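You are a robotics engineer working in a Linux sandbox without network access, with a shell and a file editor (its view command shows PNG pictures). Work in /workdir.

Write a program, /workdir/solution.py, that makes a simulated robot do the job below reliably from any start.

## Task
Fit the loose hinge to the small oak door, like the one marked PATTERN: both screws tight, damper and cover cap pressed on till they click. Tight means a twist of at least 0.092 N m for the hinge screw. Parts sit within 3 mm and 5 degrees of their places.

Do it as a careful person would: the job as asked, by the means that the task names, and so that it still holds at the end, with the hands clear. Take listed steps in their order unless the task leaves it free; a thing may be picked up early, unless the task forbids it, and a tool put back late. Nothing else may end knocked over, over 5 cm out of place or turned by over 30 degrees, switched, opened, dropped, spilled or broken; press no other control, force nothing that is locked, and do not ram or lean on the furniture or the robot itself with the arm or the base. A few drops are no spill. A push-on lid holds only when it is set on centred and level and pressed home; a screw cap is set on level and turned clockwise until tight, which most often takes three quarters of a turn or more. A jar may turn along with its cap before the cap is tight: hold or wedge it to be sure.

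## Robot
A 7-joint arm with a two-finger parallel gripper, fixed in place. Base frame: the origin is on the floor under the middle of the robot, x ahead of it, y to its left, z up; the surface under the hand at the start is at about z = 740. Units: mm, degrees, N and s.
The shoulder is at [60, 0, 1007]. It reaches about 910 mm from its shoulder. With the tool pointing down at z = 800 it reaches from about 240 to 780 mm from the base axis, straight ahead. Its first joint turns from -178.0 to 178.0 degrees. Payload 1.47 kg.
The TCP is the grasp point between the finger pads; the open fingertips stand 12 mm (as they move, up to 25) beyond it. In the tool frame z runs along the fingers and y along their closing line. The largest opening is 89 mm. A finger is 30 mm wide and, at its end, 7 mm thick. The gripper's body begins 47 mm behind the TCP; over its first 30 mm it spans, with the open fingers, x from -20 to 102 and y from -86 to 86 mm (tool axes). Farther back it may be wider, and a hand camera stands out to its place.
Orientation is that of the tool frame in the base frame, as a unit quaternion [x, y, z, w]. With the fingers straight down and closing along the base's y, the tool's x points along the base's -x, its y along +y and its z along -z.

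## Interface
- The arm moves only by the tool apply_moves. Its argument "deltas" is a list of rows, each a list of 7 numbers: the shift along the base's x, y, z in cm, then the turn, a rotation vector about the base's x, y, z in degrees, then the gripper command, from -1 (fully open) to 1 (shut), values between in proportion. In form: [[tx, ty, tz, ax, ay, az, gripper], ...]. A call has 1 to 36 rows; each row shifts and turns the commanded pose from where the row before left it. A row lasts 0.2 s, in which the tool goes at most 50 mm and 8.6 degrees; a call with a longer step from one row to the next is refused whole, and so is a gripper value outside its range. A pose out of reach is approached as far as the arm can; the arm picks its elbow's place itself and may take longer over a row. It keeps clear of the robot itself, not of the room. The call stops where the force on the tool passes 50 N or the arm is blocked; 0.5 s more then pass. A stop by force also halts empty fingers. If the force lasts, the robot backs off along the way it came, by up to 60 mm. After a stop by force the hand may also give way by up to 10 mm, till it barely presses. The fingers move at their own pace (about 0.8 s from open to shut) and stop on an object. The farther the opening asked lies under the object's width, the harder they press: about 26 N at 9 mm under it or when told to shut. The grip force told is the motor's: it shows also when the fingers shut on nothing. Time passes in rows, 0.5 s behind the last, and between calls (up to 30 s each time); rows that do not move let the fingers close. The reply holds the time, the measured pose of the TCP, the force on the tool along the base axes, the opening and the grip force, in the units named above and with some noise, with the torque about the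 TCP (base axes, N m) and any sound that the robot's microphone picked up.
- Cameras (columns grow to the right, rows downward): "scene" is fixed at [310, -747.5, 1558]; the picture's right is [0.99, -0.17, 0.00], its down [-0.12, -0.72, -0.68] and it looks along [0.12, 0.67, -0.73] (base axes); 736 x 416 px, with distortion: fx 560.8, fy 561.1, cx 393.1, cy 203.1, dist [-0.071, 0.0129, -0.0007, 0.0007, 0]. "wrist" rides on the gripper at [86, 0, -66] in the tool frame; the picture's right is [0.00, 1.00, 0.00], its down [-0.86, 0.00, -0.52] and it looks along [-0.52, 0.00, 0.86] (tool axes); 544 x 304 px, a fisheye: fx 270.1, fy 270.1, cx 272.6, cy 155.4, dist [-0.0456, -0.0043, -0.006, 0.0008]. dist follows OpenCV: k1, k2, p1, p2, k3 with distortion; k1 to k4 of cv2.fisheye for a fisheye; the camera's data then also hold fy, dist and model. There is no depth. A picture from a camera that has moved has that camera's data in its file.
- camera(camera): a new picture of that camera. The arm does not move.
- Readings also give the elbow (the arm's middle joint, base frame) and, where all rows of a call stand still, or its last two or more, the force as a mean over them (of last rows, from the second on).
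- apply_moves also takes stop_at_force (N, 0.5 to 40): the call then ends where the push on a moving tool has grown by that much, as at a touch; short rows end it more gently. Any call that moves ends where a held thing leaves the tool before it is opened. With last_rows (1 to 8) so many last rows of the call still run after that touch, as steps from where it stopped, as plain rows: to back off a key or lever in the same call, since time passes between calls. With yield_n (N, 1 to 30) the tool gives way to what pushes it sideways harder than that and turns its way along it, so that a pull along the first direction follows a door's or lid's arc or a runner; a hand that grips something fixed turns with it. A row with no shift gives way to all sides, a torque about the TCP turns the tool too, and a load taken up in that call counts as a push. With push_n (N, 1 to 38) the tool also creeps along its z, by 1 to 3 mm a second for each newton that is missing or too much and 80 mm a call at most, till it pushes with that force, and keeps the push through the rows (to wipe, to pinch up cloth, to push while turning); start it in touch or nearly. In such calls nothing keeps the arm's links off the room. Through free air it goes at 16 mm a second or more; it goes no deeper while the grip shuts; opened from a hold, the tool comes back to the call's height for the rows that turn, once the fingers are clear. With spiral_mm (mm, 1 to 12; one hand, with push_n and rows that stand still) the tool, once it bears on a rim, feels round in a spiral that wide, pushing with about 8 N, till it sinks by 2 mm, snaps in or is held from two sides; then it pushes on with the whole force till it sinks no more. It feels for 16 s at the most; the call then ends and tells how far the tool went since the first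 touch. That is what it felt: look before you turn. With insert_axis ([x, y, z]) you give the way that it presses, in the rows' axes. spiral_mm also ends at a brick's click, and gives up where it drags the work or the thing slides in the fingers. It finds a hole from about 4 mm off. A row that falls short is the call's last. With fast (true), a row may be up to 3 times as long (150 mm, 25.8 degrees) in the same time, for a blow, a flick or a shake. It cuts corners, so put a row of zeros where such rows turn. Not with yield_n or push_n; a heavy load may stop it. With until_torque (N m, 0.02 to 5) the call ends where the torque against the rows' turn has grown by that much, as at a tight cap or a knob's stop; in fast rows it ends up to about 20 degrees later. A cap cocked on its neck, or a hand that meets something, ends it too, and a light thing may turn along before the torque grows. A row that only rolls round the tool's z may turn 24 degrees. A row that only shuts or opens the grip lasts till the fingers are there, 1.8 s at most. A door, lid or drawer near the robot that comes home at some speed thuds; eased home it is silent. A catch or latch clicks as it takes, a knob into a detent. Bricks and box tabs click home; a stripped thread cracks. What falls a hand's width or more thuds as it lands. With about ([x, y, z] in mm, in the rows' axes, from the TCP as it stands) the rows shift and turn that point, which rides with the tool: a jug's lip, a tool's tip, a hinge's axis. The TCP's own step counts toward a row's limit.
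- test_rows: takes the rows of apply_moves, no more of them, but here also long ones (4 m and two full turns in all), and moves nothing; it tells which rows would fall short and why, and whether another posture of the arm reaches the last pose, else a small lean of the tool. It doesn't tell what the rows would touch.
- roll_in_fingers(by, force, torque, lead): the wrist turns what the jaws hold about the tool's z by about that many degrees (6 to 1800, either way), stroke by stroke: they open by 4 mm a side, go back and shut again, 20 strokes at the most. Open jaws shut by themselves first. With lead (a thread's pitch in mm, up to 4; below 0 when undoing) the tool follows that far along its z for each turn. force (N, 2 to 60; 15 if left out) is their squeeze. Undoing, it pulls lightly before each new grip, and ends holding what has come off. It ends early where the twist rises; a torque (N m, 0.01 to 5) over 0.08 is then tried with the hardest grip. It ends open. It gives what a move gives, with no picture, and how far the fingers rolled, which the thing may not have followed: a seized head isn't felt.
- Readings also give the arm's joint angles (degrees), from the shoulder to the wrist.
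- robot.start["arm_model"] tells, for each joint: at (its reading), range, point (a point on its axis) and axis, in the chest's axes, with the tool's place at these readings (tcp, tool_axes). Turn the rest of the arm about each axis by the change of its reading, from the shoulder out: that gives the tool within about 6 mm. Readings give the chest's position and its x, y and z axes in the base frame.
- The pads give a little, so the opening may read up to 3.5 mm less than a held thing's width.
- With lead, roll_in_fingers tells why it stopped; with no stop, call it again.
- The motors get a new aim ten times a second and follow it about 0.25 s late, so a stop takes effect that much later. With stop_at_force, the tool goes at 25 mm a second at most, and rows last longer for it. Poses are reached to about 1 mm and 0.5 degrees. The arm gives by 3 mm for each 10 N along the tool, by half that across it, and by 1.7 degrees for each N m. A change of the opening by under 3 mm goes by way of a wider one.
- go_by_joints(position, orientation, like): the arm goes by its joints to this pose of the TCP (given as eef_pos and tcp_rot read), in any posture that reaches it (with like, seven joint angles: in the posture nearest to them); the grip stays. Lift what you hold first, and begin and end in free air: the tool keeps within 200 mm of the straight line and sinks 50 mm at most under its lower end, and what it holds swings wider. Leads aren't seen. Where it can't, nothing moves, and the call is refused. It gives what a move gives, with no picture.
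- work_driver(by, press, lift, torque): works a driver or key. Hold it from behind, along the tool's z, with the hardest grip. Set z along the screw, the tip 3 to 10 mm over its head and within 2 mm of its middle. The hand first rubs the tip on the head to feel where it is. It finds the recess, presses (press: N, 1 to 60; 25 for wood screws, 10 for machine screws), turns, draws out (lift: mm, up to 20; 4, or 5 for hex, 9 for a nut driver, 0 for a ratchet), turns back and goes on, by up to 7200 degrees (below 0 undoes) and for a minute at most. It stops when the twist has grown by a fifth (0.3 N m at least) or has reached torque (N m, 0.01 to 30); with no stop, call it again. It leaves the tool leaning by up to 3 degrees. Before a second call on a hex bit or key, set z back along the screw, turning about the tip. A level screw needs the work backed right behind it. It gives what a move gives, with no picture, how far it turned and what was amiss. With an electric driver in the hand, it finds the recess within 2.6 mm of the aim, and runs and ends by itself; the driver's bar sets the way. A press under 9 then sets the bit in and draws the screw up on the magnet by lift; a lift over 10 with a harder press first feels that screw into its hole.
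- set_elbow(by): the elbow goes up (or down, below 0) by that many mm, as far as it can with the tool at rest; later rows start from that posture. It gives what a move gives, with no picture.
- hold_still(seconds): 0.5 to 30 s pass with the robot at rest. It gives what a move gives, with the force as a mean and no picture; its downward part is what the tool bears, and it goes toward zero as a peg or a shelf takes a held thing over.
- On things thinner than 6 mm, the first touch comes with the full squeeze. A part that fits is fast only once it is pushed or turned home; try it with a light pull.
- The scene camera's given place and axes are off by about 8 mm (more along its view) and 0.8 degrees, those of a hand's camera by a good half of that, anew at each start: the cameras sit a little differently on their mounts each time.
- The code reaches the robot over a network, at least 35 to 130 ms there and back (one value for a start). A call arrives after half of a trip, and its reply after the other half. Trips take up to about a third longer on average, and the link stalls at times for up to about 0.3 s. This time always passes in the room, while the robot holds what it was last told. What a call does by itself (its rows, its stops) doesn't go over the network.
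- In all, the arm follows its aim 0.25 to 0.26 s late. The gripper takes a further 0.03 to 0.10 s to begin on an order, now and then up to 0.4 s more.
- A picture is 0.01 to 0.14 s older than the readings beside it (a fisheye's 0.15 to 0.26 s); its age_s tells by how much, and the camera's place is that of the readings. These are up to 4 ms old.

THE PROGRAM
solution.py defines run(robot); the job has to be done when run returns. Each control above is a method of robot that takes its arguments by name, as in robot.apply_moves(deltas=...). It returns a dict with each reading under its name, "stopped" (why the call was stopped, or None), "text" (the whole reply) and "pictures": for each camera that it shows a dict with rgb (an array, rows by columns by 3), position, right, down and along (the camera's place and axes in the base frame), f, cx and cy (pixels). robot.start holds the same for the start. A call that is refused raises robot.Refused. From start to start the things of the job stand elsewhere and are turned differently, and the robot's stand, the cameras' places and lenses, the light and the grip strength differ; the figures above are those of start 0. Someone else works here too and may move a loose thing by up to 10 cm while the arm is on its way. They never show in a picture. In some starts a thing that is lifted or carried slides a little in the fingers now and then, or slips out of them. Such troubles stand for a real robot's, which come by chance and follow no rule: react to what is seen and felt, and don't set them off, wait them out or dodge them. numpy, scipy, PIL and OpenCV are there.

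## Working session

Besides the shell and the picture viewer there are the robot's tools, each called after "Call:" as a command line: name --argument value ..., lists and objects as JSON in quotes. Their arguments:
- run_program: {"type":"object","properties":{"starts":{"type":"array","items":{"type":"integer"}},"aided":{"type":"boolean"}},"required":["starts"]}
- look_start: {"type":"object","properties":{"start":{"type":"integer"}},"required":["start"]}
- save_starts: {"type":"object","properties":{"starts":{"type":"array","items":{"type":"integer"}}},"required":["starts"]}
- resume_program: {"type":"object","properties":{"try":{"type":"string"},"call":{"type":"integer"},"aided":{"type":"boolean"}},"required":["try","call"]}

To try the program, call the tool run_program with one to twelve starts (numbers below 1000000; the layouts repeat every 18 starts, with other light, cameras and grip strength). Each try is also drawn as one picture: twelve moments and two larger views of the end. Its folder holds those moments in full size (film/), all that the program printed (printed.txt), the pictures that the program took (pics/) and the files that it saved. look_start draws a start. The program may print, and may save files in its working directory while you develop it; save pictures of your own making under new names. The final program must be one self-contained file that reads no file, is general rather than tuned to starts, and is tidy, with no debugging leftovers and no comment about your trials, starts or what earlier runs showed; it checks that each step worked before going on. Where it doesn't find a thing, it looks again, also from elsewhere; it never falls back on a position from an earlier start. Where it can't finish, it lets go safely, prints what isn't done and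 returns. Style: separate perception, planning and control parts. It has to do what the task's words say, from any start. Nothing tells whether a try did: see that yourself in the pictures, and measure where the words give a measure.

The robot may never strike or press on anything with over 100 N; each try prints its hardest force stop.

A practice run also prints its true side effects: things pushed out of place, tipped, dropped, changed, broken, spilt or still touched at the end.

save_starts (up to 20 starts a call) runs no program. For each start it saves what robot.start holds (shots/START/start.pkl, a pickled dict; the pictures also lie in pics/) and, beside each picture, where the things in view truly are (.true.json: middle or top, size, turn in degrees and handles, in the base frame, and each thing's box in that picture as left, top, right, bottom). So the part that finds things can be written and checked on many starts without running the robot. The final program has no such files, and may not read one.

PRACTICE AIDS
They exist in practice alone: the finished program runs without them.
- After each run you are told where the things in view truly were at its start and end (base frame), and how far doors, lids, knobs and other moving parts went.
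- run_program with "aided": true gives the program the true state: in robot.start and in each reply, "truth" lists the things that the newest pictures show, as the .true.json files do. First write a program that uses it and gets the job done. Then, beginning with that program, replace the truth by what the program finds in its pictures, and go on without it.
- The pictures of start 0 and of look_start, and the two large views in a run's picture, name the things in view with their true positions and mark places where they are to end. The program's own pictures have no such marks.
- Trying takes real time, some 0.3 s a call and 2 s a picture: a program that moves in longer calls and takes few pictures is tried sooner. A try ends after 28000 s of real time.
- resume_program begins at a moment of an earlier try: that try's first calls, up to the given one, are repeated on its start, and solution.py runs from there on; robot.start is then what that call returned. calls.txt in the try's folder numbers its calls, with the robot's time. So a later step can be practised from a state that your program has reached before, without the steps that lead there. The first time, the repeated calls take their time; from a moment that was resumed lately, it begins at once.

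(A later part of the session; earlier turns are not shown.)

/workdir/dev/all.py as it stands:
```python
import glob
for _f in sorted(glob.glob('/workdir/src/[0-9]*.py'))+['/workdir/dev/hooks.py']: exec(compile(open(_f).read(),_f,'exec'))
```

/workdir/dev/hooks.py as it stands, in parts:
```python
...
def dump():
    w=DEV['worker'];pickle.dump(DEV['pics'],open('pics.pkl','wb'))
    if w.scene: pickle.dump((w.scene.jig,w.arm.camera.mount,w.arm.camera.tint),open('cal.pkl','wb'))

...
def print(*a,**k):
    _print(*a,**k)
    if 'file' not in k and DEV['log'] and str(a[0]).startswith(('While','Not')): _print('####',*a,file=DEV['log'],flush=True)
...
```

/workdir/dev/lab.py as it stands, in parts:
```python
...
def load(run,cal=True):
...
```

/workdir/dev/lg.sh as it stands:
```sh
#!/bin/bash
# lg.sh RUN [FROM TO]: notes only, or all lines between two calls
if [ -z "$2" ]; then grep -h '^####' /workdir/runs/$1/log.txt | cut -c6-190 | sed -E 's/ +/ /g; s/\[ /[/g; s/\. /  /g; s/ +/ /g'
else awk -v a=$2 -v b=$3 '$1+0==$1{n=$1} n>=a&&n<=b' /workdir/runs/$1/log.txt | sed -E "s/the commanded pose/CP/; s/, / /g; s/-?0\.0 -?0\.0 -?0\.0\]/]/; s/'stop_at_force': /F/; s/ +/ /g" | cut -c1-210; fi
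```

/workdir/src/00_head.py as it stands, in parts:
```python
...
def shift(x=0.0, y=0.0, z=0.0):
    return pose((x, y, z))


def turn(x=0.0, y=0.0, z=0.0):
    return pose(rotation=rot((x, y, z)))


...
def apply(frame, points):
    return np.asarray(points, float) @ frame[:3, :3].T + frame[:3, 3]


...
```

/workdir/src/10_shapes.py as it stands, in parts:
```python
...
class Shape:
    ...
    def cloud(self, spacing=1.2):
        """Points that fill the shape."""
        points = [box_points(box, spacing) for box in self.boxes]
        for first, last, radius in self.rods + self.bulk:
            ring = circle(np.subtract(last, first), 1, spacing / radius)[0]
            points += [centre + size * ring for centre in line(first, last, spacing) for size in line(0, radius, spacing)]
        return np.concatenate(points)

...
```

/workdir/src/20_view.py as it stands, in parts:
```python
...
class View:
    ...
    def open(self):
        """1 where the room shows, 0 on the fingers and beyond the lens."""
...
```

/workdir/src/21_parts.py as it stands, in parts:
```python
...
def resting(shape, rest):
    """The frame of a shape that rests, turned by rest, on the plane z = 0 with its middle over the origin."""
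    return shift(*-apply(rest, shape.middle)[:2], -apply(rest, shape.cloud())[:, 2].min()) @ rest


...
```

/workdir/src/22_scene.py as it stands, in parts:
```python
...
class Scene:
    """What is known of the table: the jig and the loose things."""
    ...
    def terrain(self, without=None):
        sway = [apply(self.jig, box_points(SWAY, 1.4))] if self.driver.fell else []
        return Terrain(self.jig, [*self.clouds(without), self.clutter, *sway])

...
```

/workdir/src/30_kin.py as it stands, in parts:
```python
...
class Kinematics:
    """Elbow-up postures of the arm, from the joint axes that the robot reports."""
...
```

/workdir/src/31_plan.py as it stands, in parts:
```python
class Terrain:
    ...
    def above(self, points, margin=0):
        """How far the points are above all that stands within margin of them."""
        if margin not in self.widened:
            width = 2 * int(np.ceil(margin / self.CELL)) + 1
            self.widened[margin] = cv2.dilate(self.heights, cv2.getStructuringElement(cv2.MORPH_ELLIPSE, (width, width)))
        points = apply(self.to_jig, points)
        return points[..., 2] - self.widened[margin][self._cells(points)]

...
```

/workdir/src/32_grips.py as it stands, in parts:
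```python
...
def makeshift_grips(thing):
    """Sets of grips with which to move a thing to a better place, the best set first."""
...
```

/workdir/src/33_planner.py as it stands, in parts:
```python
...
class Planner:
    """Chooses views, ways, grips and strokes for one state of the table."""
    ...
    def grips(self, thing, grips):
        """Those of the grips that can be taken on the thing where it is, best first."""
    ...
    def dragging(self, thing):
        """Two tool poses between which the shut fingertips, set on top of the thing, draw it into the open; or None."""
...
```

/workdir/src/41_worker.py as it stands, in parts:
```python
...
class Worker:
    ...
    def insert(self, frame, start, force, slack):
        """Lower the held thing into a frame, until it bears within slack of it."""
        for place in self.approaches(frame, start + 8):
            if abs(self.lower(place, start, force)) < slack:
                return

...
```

```bash
cd /workdir; grep '####' runs/057_start92/log.txt | cut -c1-210 | head -70
```

```text
#### [45] == seat the hinge clock 69.0 real 111
#### [54] examine hinge at [ 86. 343.  22.] 1.78 [24.6 -1.4 -1.9] mid [ 86.4 342.6  21.9] true [ 85.5 342.1  21.8] yaw -65 tilt 2
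#### [54] grip hinge (array([-50.,   0.,  34.,   0.,   0.,  -0.]), 18, 16, 10)
#### [58] shows hinge True 1.17 mid [ 86.4 342.6  21.9] true [ 85.5 342.1  21.8] yaw -65 tilt 2
#### [64] shows hinge True 1.13 mid [-35.3   0.2  59.1] true [-36.3   0.   58.8] yaw -90 tilt 0
#### [66] lower hinge 0.2 [-0.02 -0.4 ] 
#### [78] examine hinge at [-36.  -0.  37.] 1.87 [ 0.  -0.1  0.1] mid [-35.9  -0.5  36.3] true [-36.3   0.   35.8] yaw -90 tilt 0
#### [79] == set the first screw clock 115.7 real 152
#### [88] examine hinge at [-36.  -1.  36.] 1.87 [0.1 0.  0.2] mid [-35.8  -0.4  36.4] true [-36.3   0.   35.8] yaw -90 tilt 0
#### [97] examine screw at [-164.  108.    8.] 2.01 [-3.  0.  0.] mid [-163.2  109.     8.3] true [-162.4  109.     7.8] yaw -41 tilt 0
#### [97] grip screw (array([ 5.8,  1.6, 18.5, 15. ,  0. , -0. ]), 9, 12, -10)
#### [101] shows screw True 0.50 mid [-163.2  109.     8.3] true [-162.4  109.     7.8] yaw -41 tilt 0
#### [108] shows screw True 0.39 mid [ 6.9 23.1 52.8] true [ 6.7 24.  52.8] yaw 42 tilt 1
#### While trying to set the first screw: it slipped out of the fingers.
#### [124] examine hinge at [-36.  -0.  36.] 1.85 [-0.   0.1  0.2] mid [-35.8  -0.4  36. ] true [-36.3   0.   35.8] yaw -90 tilt 0
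#### [133] examine screw at [ 6. 23. 38.] 1.15 [-173.   80.   -0.] mid [ 6.8 27.2 34.3] true [  2.7 -84.    2.8] yaw -7 tilt 79
#### [145] cands screw 1.55 [  2. -85.   4.] 1.05 [ 8. 27. 34.] 1.05 [ -3. -18.  34.] 0.75 [-42. 340.   4.]
#### [157] examine screw at [  2. -85.   4.] 2.08 [-86.  80.   0.] mid [  2.1 -84.7   3.9] true [  2.7 -84.    2.8] yaw -7 tilt 79
#### [157] grip screw None
#### [157] grip screw None
#### [157] grip screw None
#### [157] grip screw None
#### While trying to set the first screw: the screw cannot be gripped where it is.
#### [168] examine hinge at [-36.  -0.  36.] 1.85 [ 0.1 -0.1  0.1] mid [-35.9  -0.4  36.5] true [-36.3   0.   35.8] yaw -90 tilt 0
#### [180] examine screw at [  2. -85.   4.] 2.13 [-84.  80.   0.] mid [  2.1 -84.5   3.9] true [  2.7 -84.    2.8] yaw -7 tilt 79
#### [180] grip screw None
#### [180] grip screw None
#### [180] grip screw None
#### [180] grip screw None
#### While trying to set the first screw: the screw cannot be gripped where it is.
#### [191] examine hinge at [-36.  -0.  36.] 1.87 [ 0.  -0.1  0.1] mid [-36.   -0.3  36.2] true [-36.3   0.   35.8] yaw -90 tilt 0
#### [203] examine screw at [  2. -84.   4.] 2.14 [-87.  80.   0.] mid [  1.9 -84.5   3.9] true [  2.7 -84.    2.8] yaw -7 tilt 79
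#### [203] grip screw None
#### [203] grip screw None
#### [203] grip screw None
#### [203] grip screw None
#### While trying to set the first screw: the screw cannot be gripped where it is.
#### [214] examine hinge at [-36.  -0.  36.] 1.88 [-0.1 -0.3  0.5] mid [-35.9  -0.3  36.5] true [-36.3   0.   35.8] yaw -90 tilt 0
#### [226] examine screw at [  2. -85.   4.] 2.14 [-87.  80.   0.] mid [  2.  -84.6   3.9] true [  2.7 -84.    2.8] yaw -7 tilt 79
#### [226] grip screw None
#### [226] grip screw None
#### [226] grip screw None
#### [226] grip screw None
#### While trying to set the first screw: the screw cannot be gripped where it is.
#### [237] examine hinge at [-36.  -0.  37.] 1.97 [ 0.1  0.  -0.2] mid [-35.9  -0.5  35.9] true [-36.3   0.   35.8] yaw -90 tilt 0
#### [249] examine screw at [  2. -85.   4.] 2.20 [-86.  80.   0.] mid [  2.1 -84.2   3.9] true [  2.7 -84.    2.8] yaw -7 tilt 79
#### [249] grip screw None
#### [249] grip screw None
#### [249] grip screw None
#### [249] grip screw None
#### While trying to set the first screw: the screw cannot be gripped where it is.
#### [260] examine hinge at [-36.  -1.  36.] 1.87 [-0.  -0.   0.4] mid [-35.8  -0.4  36.3] true [-36.3   0.   35.8] yaw -90 tilt 0
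#### [272] examine screw at [  2. -84.   4.] 2.11 [-83.  80.   0.] mid [  2.1 -84.4   3.9] true [  2.7 -84.    2.8] yaw -7 tilt 79
#### [272] grip screw None
#### [272] grip screw None
#### [272] grip screw None
#### [272] grip screw None
#### While trying to set the first screw: the screw cannot be gripped where it is.
#### [283] examine hinge at [-36.  -0.  36.] 1.87 [ 0.  -0.   0.1] mid [-36.   -0.2  36.3] true [-36.3   0.   35.8] yaw -90 tilt 0
#### [295] examine screw at [  2. -84.   4.] 2.10 [-87.  80.   0.] mid [  2.2 -84.6   3.9] true [  2.7 -84.    2.8] yaw -7 tilt 79
#### [295] grip screw None
#### [295] grip screw None
#### [295] grip screw None
#### [295] grip screw None
#### While trying to set the first screw: the screw cannot be gripped where it is.
#### [308] examine hinge at [-36.  -0.  36.] 1.94 [-0.1 -0.2  0.5] mid [-35.9  -0.3  36. ] true [-36.3   0.   35.8] yaw -90 tilt 0
#### [320] examine screw at [  2. -85.   4.] 2.17 [-83.  80.   0.] mid [  2.2 -84.5   3.9] true [  2.7 -84.    2.8] yaw -7 tilt 79
#### [320] grip screw None
#### [320] grip screw None
#### [320] grip screw None
```

```bash
cd /workdir && cat src/22_scene.py src/31_plan.py src/32_grips.py src/33_planner.py
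```

```text
@dataclass(eq=False)
class Thing:
    """A loose thing: how it is recognised, where it is (None if not known), and whether it fell since it was last seen."""
    shape: Shape
    cue: Callable
    cue_heights: tuple
    fit: Callable
    sure: float
    frame: np.ndarray = None
    fell: bool = False

    @property
    def middle(self):
        return apply(self.frame, self.shape.middle)

    @property
    def upright(self):
        return self.frame[2, 2] > 0.6

    @property
    def inverted(self):
        return self.frame[2, 2] < -0.6


class Scene:
    """What is known of the table: the jig and the loose things."""

    def __init__(self, jig):
        self.jig = jig
        self.hinge = Thing(HINGE, brass_cue, (5, 45), fit_hinge, 1.2)
        self.damper = Thing(DAMPER, blue_cue, (8, 20), partial(fit_clip, DAMPER, 14), 1.2)
        self.cap = Thing(CAP, dark_cue, (4, 14), partial(fit_clip, CAP, 21), 1.25)
        self.screws = [Thing(SCREW, glint_cue, (2, 14), fit_screw, 1.4) for _ in SCREW_PLACES]
        self.parts = [self.hinge, self.damper, self.cap, *self.screws]
        self.driver = Thing(DRIVER, orange_cue, (10, 200), partial(fit_driver, jig @ DRIVER_PLACE), 1.15, jig @ DRIVER_PLACE)
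        self.misses = []                   # points at which the fingers shut on nothing
        self.clutter = np.zeros((0, 3))    # points of plugs and leads that lie about

    def placed(self, without=None):
        """The shapes and frames of the pattern and of each loose thing whose place is known."""
        pattern = self.jig @ PATTERN_PLACE
        loose = [thing for thing in (*self.parts, self.driver) if thing is not without and thing.frame is not None]
        return [(HINGE, pattern), (DAMPER, pattern @ DAMPER_PLACE), (CAP, pattern @ CAP_PLACE),
                *((thing.shape, thing.frame) for thing in loose)]

    def clouds(self, without=None):
        return [apply(frame, shape.cloud()) for shape, frame in self.placed(without)]

    def terrain(self, without=None):
        sway = [apply(self.jig, box_points(SWAY, 1.4))] if self.driver.fell else []
        return Terrain(self.jig, [*self.clouds(without), self.clutter, *sway])

    def note_fall(self, thing, frame):
        thing.frame = shift(z=5 - self.terrain(thing).above(apply(frame, thing.shape.middle))) @ frame
        thing.fell = True

    def note_clutter(self, views, near):
        """Map what lies on the table round a point and has a vivid colour, apart from the known things."""
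        points = box_points((-50, 50, -50, 50, 1, 13), 1.4) + (*near[:2], self.jig[2, 3])
        ground = points[:, 2] - Terrain(self.jig, self.clouds()).above(points, 3)
        elsewhere = np.abs(self.clutter - near)[:, :2].max(1) > 50
        self.clutter = np.vstack([self.clutter[elsewhere], points[(vividness(views, points) > 0.75) & (ground < self.jig[2, 3] + 1)]])

    def sightings(self, thing, views, bare, known):
        """Points where these views may show the thing, best first, with their votes."""
        (low, high), glinting = thing.cue_heights, thing.cue is glint_cue

        def plausible(points):
            local, height = apply(inverse(self.jig), points), bare.above(points)
            missed = sum(norm((points - miss)[:, :2]) < 15 for miss in self.misses)
            apart = known.above(points, 4) >= np.minimum(bare.above(points, 4) - FLANGE_STEP, high if glinting else low)
            return (over(local, [TABLE], -8) & ~over(local, KEEP_OUT + GLINTING * glinting, 4)
                    & (low <= height) & (height <= high) & apart & (missed < 2))

        return spot(views, thing.cue, self.jig[2, 3] + np.arange(low, high + 40, 2.0), plausible)

    def discounted(self, screw, point, vote, views, known):
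        """The vote for a glint and the views of it, less what known things or the pin of a plug account for there."""
        beside = [(shape, align(shape, frame, views, (1, 1, 0, 0, 0, 3), (2, 1.5, 1))) for shape, frame in self.placed(screw)
                  if norm(apply(frame, shape.cloud()) - point).min() < 14]
        if beside:
            return min(vote, 0.25), [without_edges(view, beside) for view in views]
        ring = circle(Z, 11, 2)[0] + (*point[:2], self.jig[2, 3] + 10)
        on_plug = (vividness(views, ring) > 0.45) & (known.above(ring, 30) > 9)
        return (0 if on_plug.any() else vote), views

    def candidates(self, thing, views, count, near=None):
        """The evidence and the frame for each of the thing's best sightings, all over or near a point; the best first."""
        bare, known, results = Terrain(self.jig), Terrain(self.jig, self.clouds(thing)), []
        sightings = [(point, vote) for point, vote in self.sightings(thing, views, bare, known)
                     if near is None or norm((point - near)[:2]) < 25 + thing.shape.size / 3]
        for point, vote in sightings[:count]:
            if clear := best_views(views, point, known):
                if thing.cue is glint_cue:
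                    vote, clear = self.discounted(thing, point, vote, clear, known)
                floors = {point[2] - bare.above(point) + step for step in (0, bare.above(point, 4) - known.above(point, 4))}
                score, frame = max((thing.fit(clear, point, floor) for floor in floors), key=score_of)
                heights = known.above(apply(frame, thing.shape.cloud()))
                if heights.min() < 6 and np.mean(heights < -2) < 0.25:
                    results.append((score + vote, frame))
        return sorted(results, key=score_of, reverse=True)


def shows(views, shape, frame):
    """Whether the pictures show the shape at that frame."""
    return edge_scores(shape, level_shifts(1, 0.5) @ frame, views, 0.3).max() > 0.2


class Terrain:
    """How high things stand over each spot of the table. What clears it also clears it anywhere straight above."""
    CELL, SIZE = 1.5, 1000

    def __init__(self, jig, clouds=()):
        self.jig, self.to_jig = jig, inverse(jig)
        self.heights = np.zeros((self.SIZE, self.SIZE), np.float32)
        for x0, x1, y0, y1, _, top in JIG.boxes + KEEP_OUT:
            (i0, i1), (j0, j1) = self._cells(np.array([[x0, y0], [x1, y1]]))
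            patch = self.heights[i0:i1 + 1, j0:j1 + 1]
            np.maximum(patch, top, out=patch)
        cv2.circle(self.heights, (self.SIZE // 2,) * 2, round(CUP_RADIUS / self.CELL), CUP_FLOOR, -1)
        for cloud in clouds:
            points = apply(self.to_jig, cloud)
            np.maximum.at(self.heights, self._cells(points), points[:, 2])
        self.widened = {0: self.heights}

    def _cells(self, points):
        cells = np.clip(np.rint(points[..., :2] / self.CELL).astype(int) + self.SIZE // 2, 0, self.SIZE - 1)
        return cells[..., 0], cells[..., 1]

    def above(self, points, margin=0):
        """How far the points are above all that stands within margin of them."""
        if margin not in self.widened:
            width = 2 * int(np.ceil(margin / self.CELL)) + 1
            self.widened[margin] = cv2.dilate(self.heights, cv2.getStructuringElement(cv2.MORPH_ELLIPSE, (width, width)))
        points = apply(self.to_jig, points)
        return points[..., 2] - self.widened[margin][self._cells(points)]

    def clearance(self, frames, points, margin):
        """For each frame, the least height over the terrain of points that ride with it."""
        return np.array([self.above(apply(frame, points), margin).min() for frame in frames])


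HOVER, DRIVER_HOVER = 32, 66


@dataclass(frozen=True, eq=False)
class Grip:
    """A way to hold a thing: the tool's pose in the thing's frame, its width there, the spare opening, and a cost."""
    hold: np.ndarray
    width: float
    spare: float
    cost: float
    hover: float = HOVER


def pinch(heading, pitch, inset=15):
    """The tool's pose for closed fingers whose lowest corner is at z = 0 and at most inset from the z axis."""
    side, inset = (1 if pitch >= 0 else -1), (min(inset, 15 - abs(pitch) / 3) if pitch else inset)
    return turn(z=heading) @ pose(-side * inset * X, hand_down(0, pitch)) @ shift(15 * side, 0, -fingertip(0))


def pinches(width, spots, headings, pitches, spares):
    """Grips at spots (x, z of the fingers' lowest corner, cost); upright ones and wide openings cost least."""
    return [Grip(shift(x, 0, z) @ pinch(heading, pitch), width, spare, cost + abs(pitch) + spares[0] - spare)
            for (x, z, cost), heading, pitch, spare in itertools.product(spots, headings, pitches, spares)]


def in_rest(rest, grips):
    """Grips that were laid out level round a thing that rests turned."""
    return [replace(grip, hold=inverse(rest) @ grip.hold) for grip in grips]


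def blind(slant):
    """The cost of a slant of the hand at which the screwdriver's handle hides its shaft from the camera."""
    return 25 * (abs(slant - 48) < 11)


PITCHES = (0, 10, -10, 20, -20, 30, -30, 42, -42)
SCREW_INSETS = (9, 21)   # off the middle of the pads, so that their corners clear the hinge's link as they turn
GRIPS = {
    HINGE: pinches(18, [(x, z, abs(x + 42) / 2 + 2 * abs(z - 6)) for x in (-35, -42, -50, -60, -70, -80) for z in (2, 6, 9, 12)],
                   (0, 180), PITCHES, (16, 8)),
    DAMPER: pinches(24, [(0, 3, 0), (0, 9, 6), (-8, 3, 8), (8, 3, 8)], (0, 180), PITCHES, (16, 8)),
    CAP: pinches(24, [(0, 2, 0), (0, 5, 6), (-10, 2, 8), (10, 2, 8)], (0, 180), PITCHES, (16, 8)),
    SCREW: [Grip(shift(z=-6.5) @ pinch(heading, pitch, inset), 9, spare, abs(pitch) + 10 * bool(pitch) + inset / 4 - spare)
            for heading in range(0, 360, 15) for pitch in PITCHES for inset in SCREW_INSETS[:1 if pitch else 2] for spare in (12, 7)],
    DRIVER: [Grip(pose(130 * Z, hand_down(heading, pitch)) @ shift(z=-10), 27, 18, pitch + blind(pitch), DRIVER_HOVER)
             for heading in range(0, 360, 45) for pitch in range(0, 66, 5)]}
SQUARING_GRIPS = pinches(18, [(-72, 12, 0)], (0, 180), PITCHES, (16,))
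# Held at the edge of the pads, a screw that stands on its head can be leant over close to the table.
TOPPLING_GRIPS = [Grip(UPSIDE_DOWN @ shift(z=-1) @ pinch(heading, 0, 6), 9, spare, -spare)
                  for heading in range(0, 360, 15) for spare in (12, 7)]
# Taken from behind with the hand nearly level, a lying screw points along the fingers.
RAISING_GRIPS = in_rest(SCREW_LYING, pinches(9, [(2.7, -4.5, 0)], (180,), (60,), (12, 7)))
# So does a lying screwdriver; but its length lets the hand set it up with a steeper grip as well.
LIFTING_GRIPS = [Grip(inverse(DRIVER_LYING) @ shift(along, 0, -11) @ pinch(heading, side * pitch), 27, spare,
                      blind(side * (90 - pitch)) - pitch - spare - 20 * side)
                 for along in (130, 145) for heading, side in ((180, 1), (0, -1)) for pitch in range(0, 61, 10)
                 for spare in (18, 8)]
SHAFT_GRIPS = in_rest(DRIVER_LYING, pinches(6, [(x, z, 3 * z - x) for x in (64, 55, 40, 25) for z in (-7, -4, -2)],
                                            (0, 180), PITCHES, (12, 7)))


def working_grips(thing):
    """Grips with which the thing, as it rests, can be put into its place."""
    return GRIPS[thing.shape] if thing.upright else RAISING_GRIPS if thing.shape is SCREW else []


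def levelled(thing, heading):
    """The frame and size of the thing as it rests, on z = 0 round the z axis, with x towards the heading."""
    rest = turn(z=-heading) @ pose(rotation=thing.frame[:3, :3])
    points = apply(rest, thing.shape.cloud(8))
    size = np.ptp(points, axis=0)
    return pose(-points.min(0) - size * [0.5, 0.5, 0]) @ rest, size


def tipping_grips(thing):
    """Slanted grips that let the hand tip a thing over by a right angle: onto its underside, or from its back onto its end."""
    rest, (length, width, _) = levelled(thing, bearing(-thing.frame[:3, 0 if thing.inverted else 2]))
    return in_rest(rest, pinches(round(width), [(length / 2 - 22.5, 2, 0)], (0,), (55,), (14, 7))
                   + pinches(round(width), [(length / 2 - 23.2, 2, 0)], (180,), (-35,), (14, 7)))


def grabs(thing):
    """Grips from all round, which leave it to the closing fingers to line the thing up."""
    grips, height = [], 0.6 if thing.shape is SCREW else 2.5
    for heading in range(0, 360, 10):
        rest, (length, width, _) = levelled(thing, heading)
        spots = [(x, height, 4 * width + abs(x) / 2) for x in np.linspace(-1, 1, 9) * (length / 4 + 9)]
        grips += in_rest(rest, pinches(round(width), spots, (0,), (0,), (12, 6))
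                         + pinches(round(width), spots[4:5], (0,), (20, -20, 42, -42), (12, 6)))
    return grips


def askew(grips, yaws):
    """The grips with the hand leant sideways and turned."""
    tips = shift(z=fingertip(0))
    return [replace(grip, cost=grip.cost + 2 * abs(roll) + abs(yaw),
                    hold=grip.hold @ tips @ turn(x=roll) @ turn(z=yaw) @ shift(z=-abs(roll) / 4) @ inverse(tips))
            for grip in grips for roll in (0, 12, -12, 24, -24) for yaw in yaws]


def makeshift_grips(thing):
    """Sets of grips with which to move a thing to a better place, the best set first."""
    if thing.shape is DRIVER:
        return [working_grips(thing) or LIFTING_GRIPS, SHAFT_GRIPS, askew(LIFTING_GRIPS + SHAFT_GRIPS, (0,))]
    if thing.shape is HINGE:
        return [GRIPS[HINGE], askew(GRIPS[HINGE], (0, 25, -25))]
    if thing.shape is SCREW and thing.inverted:
        return [TOPPLING_GRIPS]
    all_round = grabs(thing)
    return [working_grips(thing) or tipping_grips(thing), all_round, askew(all_round[1::2], (0,))]


def lined_up(hold, shape):
    """The hold after the pads have centred the thing and turned it flat against them."""
    held = inverse(hold)
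    if shape.boxes:
        across = max(np.vstack([held[:3, :3].T, -held[:3, :3].T]), key=lambda axis: axis[1])
    else:
        across = unit(Y - held[1, 2] * held[:3, 2]) if abs(held[1, 2]) < 0.8 else Y
    swing = unit(np.cross(across, Y)) * angle_between(across, Y)
    held = nudge(held, (0, 0, 0, *swing), shift(z=fingertip(0) - 6))
    return inverse(shift(y=-apply(held, shape.middle)[1]) @ held)


def backed_off(tool, height):
    """The pose from which the fingers come down on a thing: above, but with no shift along their closing line."""
    return pose(height * unit(Z - tool[2, 1] * tool[:3, 1])) @ tool


def viewing_pose(target, reach, side, tilt, heading):
    """The tool pose that puts the camera at reach from the target, tilted from straight above towards side."""
    rotation = rot(tilt * rot(side * Z) @ Y) @ hand_down(heading, CAMERA_TILT)
    return pose(target - rotation @ apply(CAMERA_MOUNT, reach * Z), rotation)


def between(first, last, count):
    """Poses evenly spaced on the straight way from first to last; first is left out."""
    swing = rotvec(last[:3, :3] @ first[:3, :3].T)
    return [pose(first[:3, 3] + part * (last - first)[:3, 3], rot(part * swing) @ first[:3, :3])
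            for part in np.arange(1, count + 1) / count]


def detour(jig, start, end):
    """The corners of a short way between two points that keeps off the pitfalls as far as it can."""
    def cost(way):
        steps = np.concatenate([line(first, last, 2) for first, last in zip(way, way[1:])])
        return len(steps) + 4 * sum(over(steps, [box]).sum() for box in PITFALLS)

    start, end = apply(inverse(jig), [start, end]) * [1, 1, 0]
    ways = ([start, *via, end] for count in range(4) for via in itertools.permutations(WAYPOINTS, count))
    return apply(jig, min(ways, key=cost))


class Planner:
    """Chooses views, ways, grips and strokes for one state of the table."""

    def __init__(self, kinematics, terrain):
        self.kinematics, self.terrain = kinematics, terrain

    def reaches(self, tools, like=None):
        angles, reached = self.kinematics.solve(tools, like)
        return reached & (self.terrain.above(self.kinematics.forearm(angles), 12).min(1) > 0)

    def free(self, tools, gap, margin=1.5):
        """Which of the poses the arm can take with the hand clear of everything."""
        free = self.terrain.clearance(tools, hand_points(gap), margin) > 0
        if free.any():
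            free[free] = self.reaches(np.asarray(tools)[free])
        return free

    def views(self, target, reach, count, twist=0):
        """Tool poses that see the target from directions as different as the arm and the surroundings allow."""
        sights = [(0, 0)] + [(side + twist, tilt) for tilt in (18, 36) for side in range(0, 360, 30)]
        options = list(itertools.product((0, 60, 130), sights, np.arange(-120, 121, 40) + twist))
        any_opening = np.vstack([hand_points(gap) for gap in (0, FULL_GAP / 2, FULL_GAP)])
        for way in range(0, 400, 40):
            aim, azimuth = target + way * self.kinematics.easier(target), self.kinematics.azimuth(target)
            tools = np.array([viewing_pose(aim, reach + more, azimuth + side, tilt, azimuth + heading)
                              for more, (side, tilt), heading in options])
            lean = angle_between(tools[:, :3, 2], -Z)
            cost = lean / 6 + [more / 5 + abs(heading) / 30 for more, _, heading in options]
            usable = (lean < 48) & (self.terrain.clearance(tools, any_opening, 12) > 10)
            usable[usable] = self.free(tools[usable], FULL_GAP)
            if usable.any():
                break
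        else:
            return []
        tools, eyes = tools[usable], (tools[usable] @ CAMERA_MOUNT)[:, :3, 3]
        hidden = self.terrain.above(np.linspace(target, eyes, 60)[3:]).min(0) < 0
        cost, directions = cost[usable] + 60 * hidden, unit(eyes - target)
        chosen = [np.argmin(cost + angle_between(directions, Z))]
        while len(chosen) < count:
            apart = np.min([angle_between(directions, directions[index]) for index in chosen], 0)
            chosen.append(np.argmin(cost - apart))
        return list(tools[chosen[::-1]])

    def route(self, angles, start, end, points):
        """The tool's poses in the lowest clear swing by the joints from over start to over end, and the last posture."""
        def rises_clear(tool, top):
            clearance = self.terrain.clearance([tool, *between(tool, top, 10)], points, 0)
            return clearance[1:].min() >= min(0, clearance[0] - 0.1)

        for rise in range(0, 400, 25):
            level = min(start[2, 3], end[2, 3]) + rise
            tops = [tool if tool[2, 3] >= level else self.kinematics.within_reach(shift(z=level - tool[2, 3]) @ tool)
                    for tool in (start, end)]
            postures = np.linspace(self.kinematics.solve(tops[:1], angles)[0][0], self.kinematics.solve(tops[1:])[0][0], 40)
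            swing = [tops[0], *self.kinematics.forward(postures[2:-2])[0], tops[1]]
            if (self.terrain.clearance(swing, points, 12).min() > 12 and all(map(rises_clear, (start, end), tops))
                    and self.terrain.above(self.kinematics.forearm(postures), 12).min() > 0):
                return swing, postures[-1]
        raise Trouble("there is no clear way for the arm")

    def carriage(self, angles, start, end, points):
        """Tool poses that lead low over the ground from start to end; none if out of reach or if the wrist might flip."""
        first, last = self.kinematics.solve([start], angles)[0][0], self.kinematics.solve([end])[0][0]
        way = detour(self.terrain.jig, start[:3, 3], end[:3, 3])
        for corners in (way, way[[0, -1]]):
            ways = np.r_[0, np.cumsum(norm(np.diff(corners, axis=0)))]
            postures = np.linspace(first, last, int(max(ways[-1] / 16, np.abs(last - first).max() / 6)) + 2)
            tools, steps = self.kinematics.forward(postures)[0], np.arange(len(postures))
            tools[:, :3, 3] = np.transpose([np.interp(steps / steps[-1] * ways[-1], ways, axis) for axis in corners.T])
            tools[0], tools[-1] = start, end
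            lowest = tools[:, 2, 3] + 8 - self.terrain.clearance(tools, points, 12)
            lowest[[0, -1]] = np.maximum(lowest, tools[:, 2, 3])[[0, -1]]
            tools[:, 2, 3] = (lowest - 12 * np.maximum(np.abs(steps - steps[:, None]) - 1, 0)).max(1)
            if first[5] * last[5] > 0 and self.reaches(tools, postures).all():
                return list(tools)
        return []

    def grips(self, thing, grips):
        """Those of the grips that can be taken on the thing where it is, best first."""
        if not grips:
            return
        tools = thing.frame @ np.array([grip.hold for grip in grips])
        sweeps = (apply(tool, np.vstack([hand_points(grip.width), hand_points(grip.width + grip.spare)]))
                  for tool, grip in zip(tools, grips))
        tight = np.array([[self.terrain.above(sweep, margin).min() <= 0 for margin in (1.5, 4.5, 12)] for sweep in sweeps])
        cost = (tight @ [0, 12, 4] + [grip.cost for grip in grips] + angle_between(tools[:, :3, 2], -Z) / 5
                + np.abs(wrap(heading_of(tools) - self.kinematics.azimuth(thing.middle))) / 30)
        order = [index for index in np.argsort(cost) if not tight[index, 0]]
        for at in range(0, len(order), 60):
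            batch = order[at:at + 60]
            hovers = [backed_off(tools[index], grips[index].hover) for index in batch]
            yield from (grips[index] for index in np.compress(self.reaches(tools[batch]) & self.reaches(hovers), batch))

    def dragging(self, thing):
        """Two tool poses between which the shut fingertips, set on top of the thing, draw it into the open; or None."""
        def crowding(way):
            return sum(weight * (self.terrain.above(cloud + part * way, margin) < -2).sum()
                       for part in (0.3, 0.6, 1) for margin, weight in ((0, 4), (12, 1)))

        cloud = apply(thing.frame, thing.shape.cloud())
        top = cloud[np.argmax(cloud[:, 2] - norm((cloud - cloud.mean(0))[:, :2]) / 4)]
        starts = np.array([pose(top) @ pinch(heading, 0) @ shift(x, y)
                           for heading in range(0, 360, 15) for x in (-10, 0, 10) for y in (-3, 0, 3)])
        starts = starts[self.free(shift(z=-1) @ starts, 0) & self.reaches(shift(z=HOVER) @ starts)]
        for way in sorted(circle(Z, 30, 8)[0], key=lambda way: (crowding(way), -way @ self.kinematics.easier(top)))[:8]:
            for start in sorted(starts, key=lambda tool: tool[:3, 3] @ way):
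                if self.free(between(start, pose(way) @ start, 8), 0).all():
                    return start, pose(way) @ start
        return None

    def stroke(self, frame, hold, gap):
        """The longest run of clockwise turns about the frame's z that the hand can make with this hold."""
        turns = self.kinematics.azimuth(frame[:3, 3]) - heading_of(frame @ hold) + np.arange(150, -151, -7.5)
        tools = np.array([frame @ turn(z=angle) @ hold for angle in turns])
        free = self.free(tools, gap) & self.reaches(shift(z=15) @ tools)
        free[1:] &= np.abs(np.diff(self.kinematics.solve(tools)[0], axis=0)).max(1) < 45
        runs = [list(run) for usable, run in itertools.groupby(range(len(turns)), lambda index: free[index]) if usable]
        return turns[max(runs, key=len, default=[])]

    def level_spots(self, near, room):
        """Spots with that much bare, level ground round them; near ones that are easy to reach come first."""
        x0, x1, _, y1 = TABLE
        spots = apply(self.terrain.jig, box_points((x0 + 70, x1 - 70, -170, y1 - 70, 0, 0), 25))
        spots[:, 2] -= self.terrain.above(spots)
        around = np.concatenate([circle(Z, radius, 15)[0] for radius in line(5, room, 15)])
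        spots = spots[np.abs(self.terrain.above(spots[:, None] + around, 12)).max(1) < 1]
        awkward = np.maximum(np.abs(self.kinematics.radius(spots) - 520) - 70, 0)
        return spots[np.argsort(norm(spots - near) + 2 * awkward)]

    def proving(self, shape, frame, hold):
        """A frame, turned like the given one, in which the held thing just touches bare ground; and that ground's height."""
        spots, cloud = self.level_spots(frame[:3, 3], 32), shape.cloud(8) @ frame[:3, :3].T
        for spot in sorted(spots, key=lambda spot: -round(spot[2])):
            proving = pose(spot - cloud[:, 2].min() * Z, frame[:3, :3])
            if (self.terrain.above(cloud + proving[:3, 3], 12).min() > -1
                    and self.free([shift(z=height) @ proving @ hold for height in (3, HOVER)], 40).all()):
                return proving, spot[2]
        raise Trouble("there is no bare ground within reach")

    def parking_spots(self, thing):
        spots = self.level_spots(thing.middle, min(thing.shape.size / 2 + 25, 80))
        return spots[apply(self.terrain.to_jig, spots)[:, 2] < 1][:60:6]

    def stand(self, hold):
        """The least turned frame in which the screwdriver can be set into its stand with this hold, or None."""
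        frames = self.terrain.jig @ DRIVER_PLACE @ np.array([turn(z=yaw) for yaw in sorted(range(-180, 180, 45), key=abs)])
        return next(iter(frames[self.free(frames @ hold, 45) & self.reaches(shift(z=DRIVER_HOVER) @ frames @ hold)]), None)

    def parking(self, thing, hold):
        """A frame for the thing, as upright as the hold allows, from which it can be taken well; or None."""
        if thing.shape is DRIVER and hold[2, 3] > HANDLE[:, 2].min():
            return self.stand(hold)
        rests = [rest for rest in (resting(thing.shape, rest) for rest in RESTS[thing.shape])
                 if (rest @ hold)[2, 2] < -0.45 and apply(rest @ hold, hand_points(20))[:, 2].min() > -2]
        for rest in rests:
            for spot in self.parking_spots(thing):
                inwards = pose(spot) @ turn(z=self.kinematics.azimuth(spot) + 180)
                frames = np.array([inwards @ turn(z=angle) @ rest for angle in sorted(range(-180, 180, 30), key=abs)])
                for frame in frames[self.free(shift(z=2) @ frames @ hold, 40) & self.reaches(shift(z=HOVER) @ frames @ hold)]:
                    parked = replace(thing, frame=frame)
                    if next(self.grips(parked, makeshift_grips(parked)[0]), None):
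                        return frame
        return None

    def laying(self, thing, hold):
        """The tool pose over free table that, once lowered, leaves the held thing low, and not upside down again."""
        cloud, options = apply(inverse(hold), thing.shape.cloud(8)), []
        for spot, pitch in itertools.product(self.parking_spots(thing), (60,) if thing.inverted else range(-40, 61, 20)):
            rotation = hand_down(self.kinematics.azimuth(spot), pitch)
            middle, bottom = rotation @ cloud.mean(0), (np.vstack([cloud, hand_points(40)]) @ rotation[2]).min()
            tool = pose(spot - (middle[0], middle[1], bottom - 40), rotation)
            if self.free([tool, shift(z=-38) @ tool], 40).all():
                options.append((middle[2] - bottom, tool))
        if not options:
            raise Trouble("there is no free table within reach")
        return min(options, key=score_of)[1]
```

```bash
cd /workdir && dev/lg.sh 057_start92 97 118 | cut -c1-260; grep -A3 -E "^ *(109|110|111|112|113)\b" runs/057_start92/calls.txt | cut -c1-200 | head -20; cat dev/mk.sh
```

```text
98 137.6 apply 1 [0.0 0.0 0.0 ] -> [-201.3 94.9 123.1] hd 19 F [0.01 -0.03 0.11] Mz -0.01 gap 21.0 q [19 -22 1 173 2 -2 -1] 
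99 139.1 go_by 1 [0 0 0 0 0 0] -> [-157.5 109.7 65.3] hd 12 F [-0.4 0.2 -0.1] Mz 0.0 gap 21.0 q [15 5 4 141 -1 34 8] 
100 139.8 apply 1 [0.0 0.0 0.0 ] -> [-157.5 110.4 66.0] hd 12 F [0.19 -0.31 0.06] Mz -0.01 gap 21.0 q [15 5 4 141 -1 34 8] 
#### [101] shows screw True 0.50 mid [-163.2 109. 8.3] true [-162.4 109. 7.8] yaw -41 tilt 0
102 142.1 apply 8 [0.0 0.0 -32.0 ] {F6} -> [-157.8 109.8 33.9] hd 12 F [-0.9 0.0 -0.2] Mz 0.02 gap 21.0 q [15 10 4 142 -2 28 8] 
103 143.2 apply 1 [0.0 0.0 0.0 ] -> [-157.8 109.8 34.0] hd 12 F [-0.23 -0.15 0.07] Mz 0.02 gap 8.8 q [15 10 4 142 -2 28 8] 
104 144.4 apply 3 [0.0 0.0 12.0 ] -> [-158.1 109.8 45.7] hd 12 F [0.1 -0.3 0.3] Mz 0.05 gap 8.8 q [15 8 4 142 -1 30 8] 
105 148.5 apply 17 [162.8 -81.0 40.3 0.2 -0.3 83.1] -> [5.8 28.9 85.8] hd 95 F [0.1 -0.2 0.3] Mz 0.0 gap 8.8 q [-1 26 7 107 -4 47 -87] 
106 149.5 apply 2 [0.0 0.0 -7.8 ] {F6} -> [6.4 28.5 78.3] hd 95 F [0.2 -0.8 0.4] Mz 0.02 gap 8.8 q [-1 26 7 108 -4 46 -87] 
107 150.2 apply 1 [0.0 0.0 0.0 ] -> [6.4 28.5 78.5] hd 95 F [-0.2 0.16 -0.15] Mz -0.02 gap 8.8 q [-1 26 7 108 -4 46 -87] 
#### [108] shows screw True 0.39 mid [ 6.9 23.1 52.8] true [ 6.7 24. 52.8] yaw 42 tilt 1
109 151.3 apply 2 [0.0 0.0 -8.0 ] {F6} -> [6.2 28.9 69.9] hd 95 F [0.6 0.0 0.0] Mz 0.0 gap 8.8 q [-1 27 7 108 -4 45 -86] 
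110 153.6 apply 17 [-0.3 0.2 -9.9 0.0 0.0 0.1] {F3} -> [5.7 28.8 65.7] hd 95 F [0.0 -0.5 0.3] Mz 0.0 gap 0.2 q [-1 28 7 108 -4 44 -86] ['stopped in row 9: the held thing left the tool; CP is now the measured on
#### While trying to set the first screw: it slipped out of the fingers.
111 154.8 apply 3 [0.0 0.0 0.0 ] -> [5.8 28.8 65.8] hd 95 F [0.06 0.23 -0.17] Mz -0.01 gap 0.2 q [-1 28 7 108 -4 44 -86] 
112 155.7 apply 1 [0.0 0.0 0.0 ] -> [5.8 28.8 65.8] hd 95 F [0.25 0.19 0.32] Mz 0.01 gap 7.9 q [-1 28 7 108 -4 44 -86] 
113 156.7 apply 2 [0.0 0.0 15.0 ] -> [5.6 28.8 80.6] hd 95 F [-0.2 -0.7 0.0] Mz 0.0 gap 7.9 q [-1 26 7 108 -4 46 -87] 
114 157.7 apply 1 [0.0 0.0 25.0 ] -> [5.8 28.6 104.2] hd 95 F [-0.5 0.5 0.7] Mz 0.03 gap 7.9 q [-1 24 7 107 -4 50 -87] 
115 160.1 go_by 1 [0 0 0 0 0 0] -> [-17.4 0.0 128.4] hd 3 F [0.3 -1.1 -0.1] Mz 0.01 gap 7.9 q [3 20 -1 106 0 58 0] 
116 161.6 apply 1 [0.0 0.0 0.0 ] -> [-17.4 0.2 128.4] hd 3 F [0.05 0.04 0.11] Mz 0.0 gap 88.7 q [3 20 -1 106 0 58 0] 
117 162.4 apply 1 [0.0 0.0 0.0 ] -> [-17.4 0.2 128.4] hd 3 F [-0.08 0.16 0.18] Mz -0.01 gap 88.7 q [3 20 -1 106 0 58 0] 
109 151.3 s apply_moves
110 153.6 s apply_moves
111 154.8 s apply_moves
112 155.7 s apply_moves
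113 156.7 s apply_moves
114 157.7 s apply_moves
115 160.1 s go_by_joints
116 161.6 s apply_moves
#!/bin/bash
# mk.sh RUN CALL FIRST [LAST] [extra code]
cat > /workdir/solution.py <<EOT
exec(open('/workdir/dev/all.py').read())
def run(robot):
    w,j=restore(robot,'$1',$2);DEV['verbose']=1
    $5
    try:
        for step in j.steps()[$3:$4]:
            if not persist(w,*step): break
    except Exception: traceback.print_exc(file=__import__('sys').stdout,limit=-3)
    checkpoint('end');dump()
EOT
```

View /workdir/runs/057_start92/film.png

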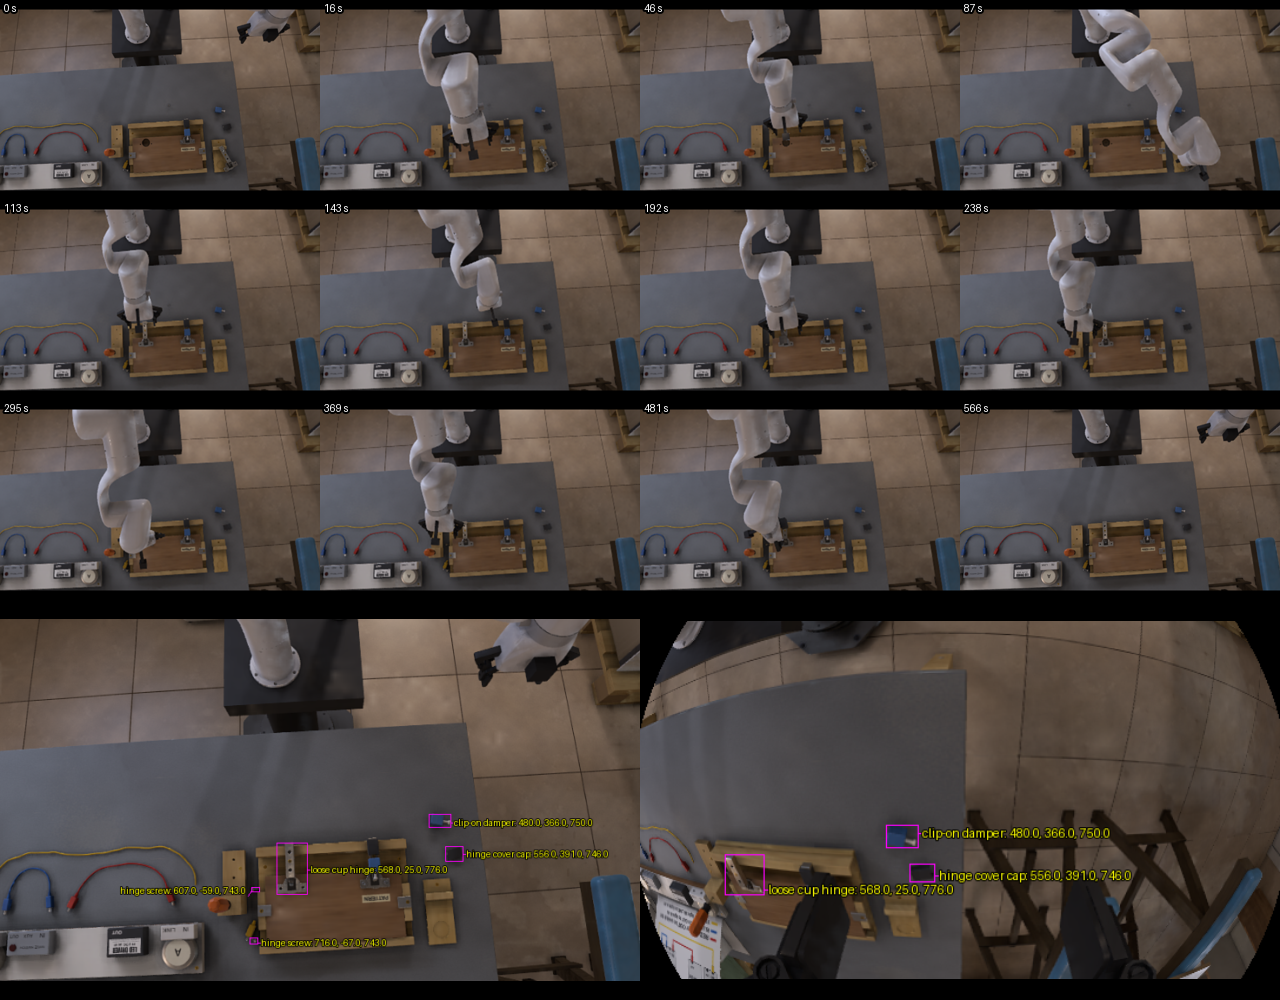

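```bash
cd /workdir && cat src/30_kin.py; grep -n "def resting" -A8 src/21_parts.py; ls dev | tr '\n' ' '; grep -l "dragging" dev/*.py; grep -c "" dev/t4*.py
```

```text
# ======================================================================================================================
# Planning
# ======================================================================================================================

class Kinematics:
    """Elbow-up postures of the arm, from the joint axes that the robot reports."""

    def __init__(self, start):
        model, chest = start["arm_model"], np.array(start["chest position"])
        self.home = np.array(model["at"])
        self.limits = np.array(model["range"]) + [6, -6]
        self.points = np.array(model["point"]) + chest
        self.axes = unit(np.array(model["axis"]))
        self.tool = pose(np.array(model["tcp"]) + chest, rot(rotvec(np.array(model["tool_axes"]).T)))
        self.shoulder = self.points[0]

    def azimuth(self, position):
        return bearing(np.asarray(position) - self.shoulder)

    def radius(self, position):
        return norm((position - self.shoulder)[..., :2])

    def easier(self, position):
        """The level direction in which a place gets easier to reach."""
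        return rot(self.azimuth(position) * Z) @ X * np.sign(480 - self.radius(position))

    def forward(self, angles):
        """For each posture, the tool's pose and a point on and the direction of each joint's axis."""
        frames, points, axes = np.tile(np.eye(4), (len(angles), 1, 1)), [], []
        for point, axis, change in zip(self.points, self.axes, (angles - self.home).T):
            points.append(frames[:, :3, :3] @ point + frames[:, :3, 3])
            axes.append(frames[:, :3, :3] @ axis)
            frames[:, :3, :3] = frames[:, :3, :3] @ rot(change[:, None] * axis)
            frames[:, :3, 3] = points[-1] - frames[:, :3, :3] @ point
        return frames @ self.tool, np.stack(points, 1), np.stack(axes, 1)

    def forearm(self, angles):
        """For each posture, points on the underside of the wrist and forearm."""
        points = self.forward(angles)[1]
        underside = np.vstack([circle(Z, 60, 30)[0] - 35 * Z, circle(Z, 28, 30)[0][::2] - 65 * Z])
        return (np.linspace(points[:, 4], points[:, 3], 8, axis=1)[:, :5, None] + underside).reshape(len(angles), -1, 3)

    def solve(self, tools, like=None):
        """Joint angles for each tool pose, and whether they reach it."""
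        tools = np.asarray(tools)
        angles = np.full((len(tools), 7), (0, 20, 0, 100, 0, 60, 0) if like is None else like, float)
        if like is None:
            angles[:, 0] = self.azimuth(tools[:, :3, 3] - 200 * tools[:, :3, 2])
            angles[:, 6] = wrap(angles[:, 0] - heading_of(tools))
        freedom, unsolved = np.array([1, 1, 0.4, 1, 1, 1, 1]), np.ones(len(tools), bool)
        for _ in range(50):
            now, points, axes = self.forward(angles[unsolved])
            error = np.c_[(tools[unsolved, :3, 3] - now[:, :3, 3]) / 300,
                          np.radians(rotvec(tools[unsolved, :3, :3] @ now[:, :3, :3].transpose(0, 2, 1)))]
            jacobian = np.concatenate([np.cross(axes, now[:, None, :3, 3] - points) / 300, axes], 2) * freedom[:, None]
            pull = np.linalg.solve(jacobian.transpose(0, 2, 1) @ jacobian + 2e-3 * np.eye(6), error[..., None])
            step = np.degrees(jacobian @ pull)[..., 0] * freedom
            step /= np.maximum(1, np.abs(step).max(1, keepdims=True) / 20)
            angles[unsolved] = np.clip(angles[unsolved] + step, *self.limits.T)
            unsolved[unsolved] = np.abs(error).max(1) > 1e-3
            if not unsolved.any():
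                break
        stretch = norm(self.forward(angles)[1][:, 4] - self.shoulder)
        full = norm(self.points[3] - self.shoulder) + norm(self.points[4] - self.points[3])
        return angles, ~unsolved & (stretch < full - 6)

    def twisted(self, angles, tool):
        """Whether the arm holds the tool in another posture than the one that is planned with."""
        return np.abs(self.solve([tool])[0][0] - angles).max() > 110

    def within_reach(self, tool):
        """The pose, drawn in or pushed out as far as the arm needs."""
        tools = np.array([pose(way * self.easier(tool[:3, 3])) @ tool for way in range(0, 200, 6)])
        return tools[self.solve(tools)[1].argmax()]


134:def resting(shape, rest):
135-    """The frame of a shape that rests, turned by rest, on the plane z = 0 with its middle over the origin."""
136-    return shift(*-apply(rest, shape.middle)[:2], -apply(rest, shape.cloud())[:, 2].min()) @ rest
137-
138-
139-def level_shifts(radius, step):
140-    return np.array([pose(offset) for offset in box_points((-radius, radius) * 2 + (0, 0), step)[::2]])
141-
142-
__pycache__ all.py base.py chk.py coarse.py collect.py e_drop.py ed.py frames.pkl hd.py held_driver.pkl holds.pkl hooks.py lab.py lg.sh main.py mk.sh sfm.py sq.sh t20.py t21.py t22.py t23.py t24.py t25.py t26.py t27.py t28.py t29.py t30.py t31.py t32.py t40.py t41.py t42.py t43.py t44.py t45.py t46.py t47.py t48.py t49.py t50.py t51.py t52.py t53.py t54.py t8.py verify.py dev/t40.py:16
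dev/t41.py:21
dev/t42.py:8
dev/t43.py:17
dev/t44.py:13
dev/t45.py:8
dev/t46.py:10
dev/t47.py:18
dev/t48.py:10
dev/t49.py:35
```

```bash
cd /workdir && cat > dev/cov.py <<'E'
import sys;sys.path.insert(0,'dev')
from lab import *
from multiprocessing import Pool
kin=Kinematics(pickle.load(open('shots/0/start.pkl','rb')))
JIGS={int(d.split('start')[1])%18:pickle.load(open(d+'/cal.pkl','rb'))[0] for d in sorted(glob.glob('runs/05[267]_*'))}
def scene_of(k,name,frame):
    s=Scene(JIGS[k]);s.hinge.frame=s.jig@HINGE_PLACE
    t={'screw':s.screws[0],'cap':s.cap,'damper':s.damper}[name];t.frame=None if frame is None else s.jig@frame
    return s,t,Planner(kin,s.terrain(t))
def sample(seed):
    r=np.random.default_rng(seed);k=r.choice(list(JIGS));name=r.choice(['screw','screw','cap','damper']);s,t,p=scene_of(k,name,None)
    while 1:
        rest=SCREW_LYING if name=='screw' else CLIP_RESTS[r.choice([0,0,2,3,4,4])]
        f=shift(r.uniform(-110,170),r.uniform(-180,370))@turn(z=r.uniform(0,360))@resting(t.shape,rest)
        c=apply(s.jig@f,t.shape.cloud());h=c[:,2]-s.jig[2,3]-p.terrain.above(c);h2=c[:,2]-s.jig[2,3]-p.terrain.above(c,12)
        if np.ptp(h)<1 and h.max()<31 and h2.max()>h.max()+5: break
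    f=shift(z=h.max())@f;t.frame=s.jig@f
    grip=any(next(p.grips(t,g),None) for g in makeshift_grips(t)[:2])
    return k,name,f,grip or any(next(p.grips(t,g),None) for g in makeshift_grips(t)[2:]),p.dragging(t) is not None
if __name__=='__main__':
    R=Pool(2).map(sample,range(500),5);pickle.dump(R,open('dev/cov.pkl','wb'))
    for n in ('screw','cap','damper'):
        Q=[r for r in R if r[1]==n];print(n,len(Q),'grip',sum(r[3] for r in Q),'drag only',sum(r[4] and not r[3] for r in Q),'none',sum(not(r[3] or r[4]) for r in Q))
        print(sorted(tuple(apply(r[2],scene_of(0,n,None)[1].shape.middle).round().astype(int).tolist()) for r in Q if not(r[3] or r[4])))
E
time OMP_NUM_THREADS=1 OPENBLAS_NUM_THREADS=1 python3 dev/cov.py; grep -h "drag" runs/0[3-5]*/log.txt | head
```

```text
screw 220 grip 126 drag only 27 none 67
[(-96, -134, 4), (-91, 135, 4), (-75, -92, 4), (-56, 141, 16), (-54, -20, 16), (-54, 204, 16), (-53, -31, 16), (-51, 157, 16), (-51, 158, 16), (-49, 203, 16), (-47, -86, 4), (-40, -35, 16), (-25, -169, 4), (-11, -174, 4), (-7, -94, 4), (-5, -64, 16), (-1, -132, 18), (4, -144, 18), (5, -141, 18), (13, -167, 4), (34, -92, 4), (35, -83, 4), (36, -96, 4), (47, -91, 4), (49, 280, 4), (52, -173, 4), (53, -170, 4), (53, -93, 4), (53, -93, 4), (53, -85, 4), (55, -85, 4), (58, -171, 4), (60, -86, 4), (63, -166, 4), (67, -151, 4), (68, -135, 4), (74, -138, 4), (75, -113, 4), (76, -82, 4), (78, -125, 4), (86, -87, 4), (102, -67, 16), (114, -80, 4), (116, -83, 4), (120, -88, 4), (137, -94, 4), (147, -81, 4), (147, -61, 4), (149, 142, 4), (150, -11, 4), (150, 54, 4), (150, 58, 4), (151, -42, 4), (151, 91, 4), (151, 121, 4), (151, 252, 4), (152, -61, 4), (152, 105, 4), (153, 112, 4), (153, 257, 4), (155, -74, 4), (155, -8, 4), (155, 162, 4), (158, 126, 4), (159,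 -10, 4), (159, 216, 4), (159, 278, 4)]
cap 137 grip 110 drag only 7 none 20
[(18, -180, 6), (19, -179, 6), (43, -176, 6), (59, -178, 6), (72, -176, 6), (75, -154, 6), (75, -105, 12), (75, -103, 6), (84, -98, 6), (88, -110, 6), (96, -173, 12), (98, -170, 12), (111, -174, 6), (111, -94, 6), (144, -176, 6), (146, -171, 6), (160, 110, 12), (161, 171, 12), (163, -179, 6), (169, -39, 12)]
damper 143 grip 116 drag only 7 none 20
[(61, -166, 10), (72, -153, 10), (74, -179, 12), (74, -106, 10), (79, -172, 10), (81, -173, 10), (84, -154, 10), (87, -132, 12), (88, -179, 10), (89, -131, 12), (92, -177, 10), (95, -178, 10), (103, -104, 10), (108, -171, 12), (119, -101, 12), (123, -170, 10), (144, -170, 10), (145, -172, 10), (157, 203, 10), (166, 11, 10)]
real	3m29.602s
user	6m43.305s
sys	0m1.889s
```

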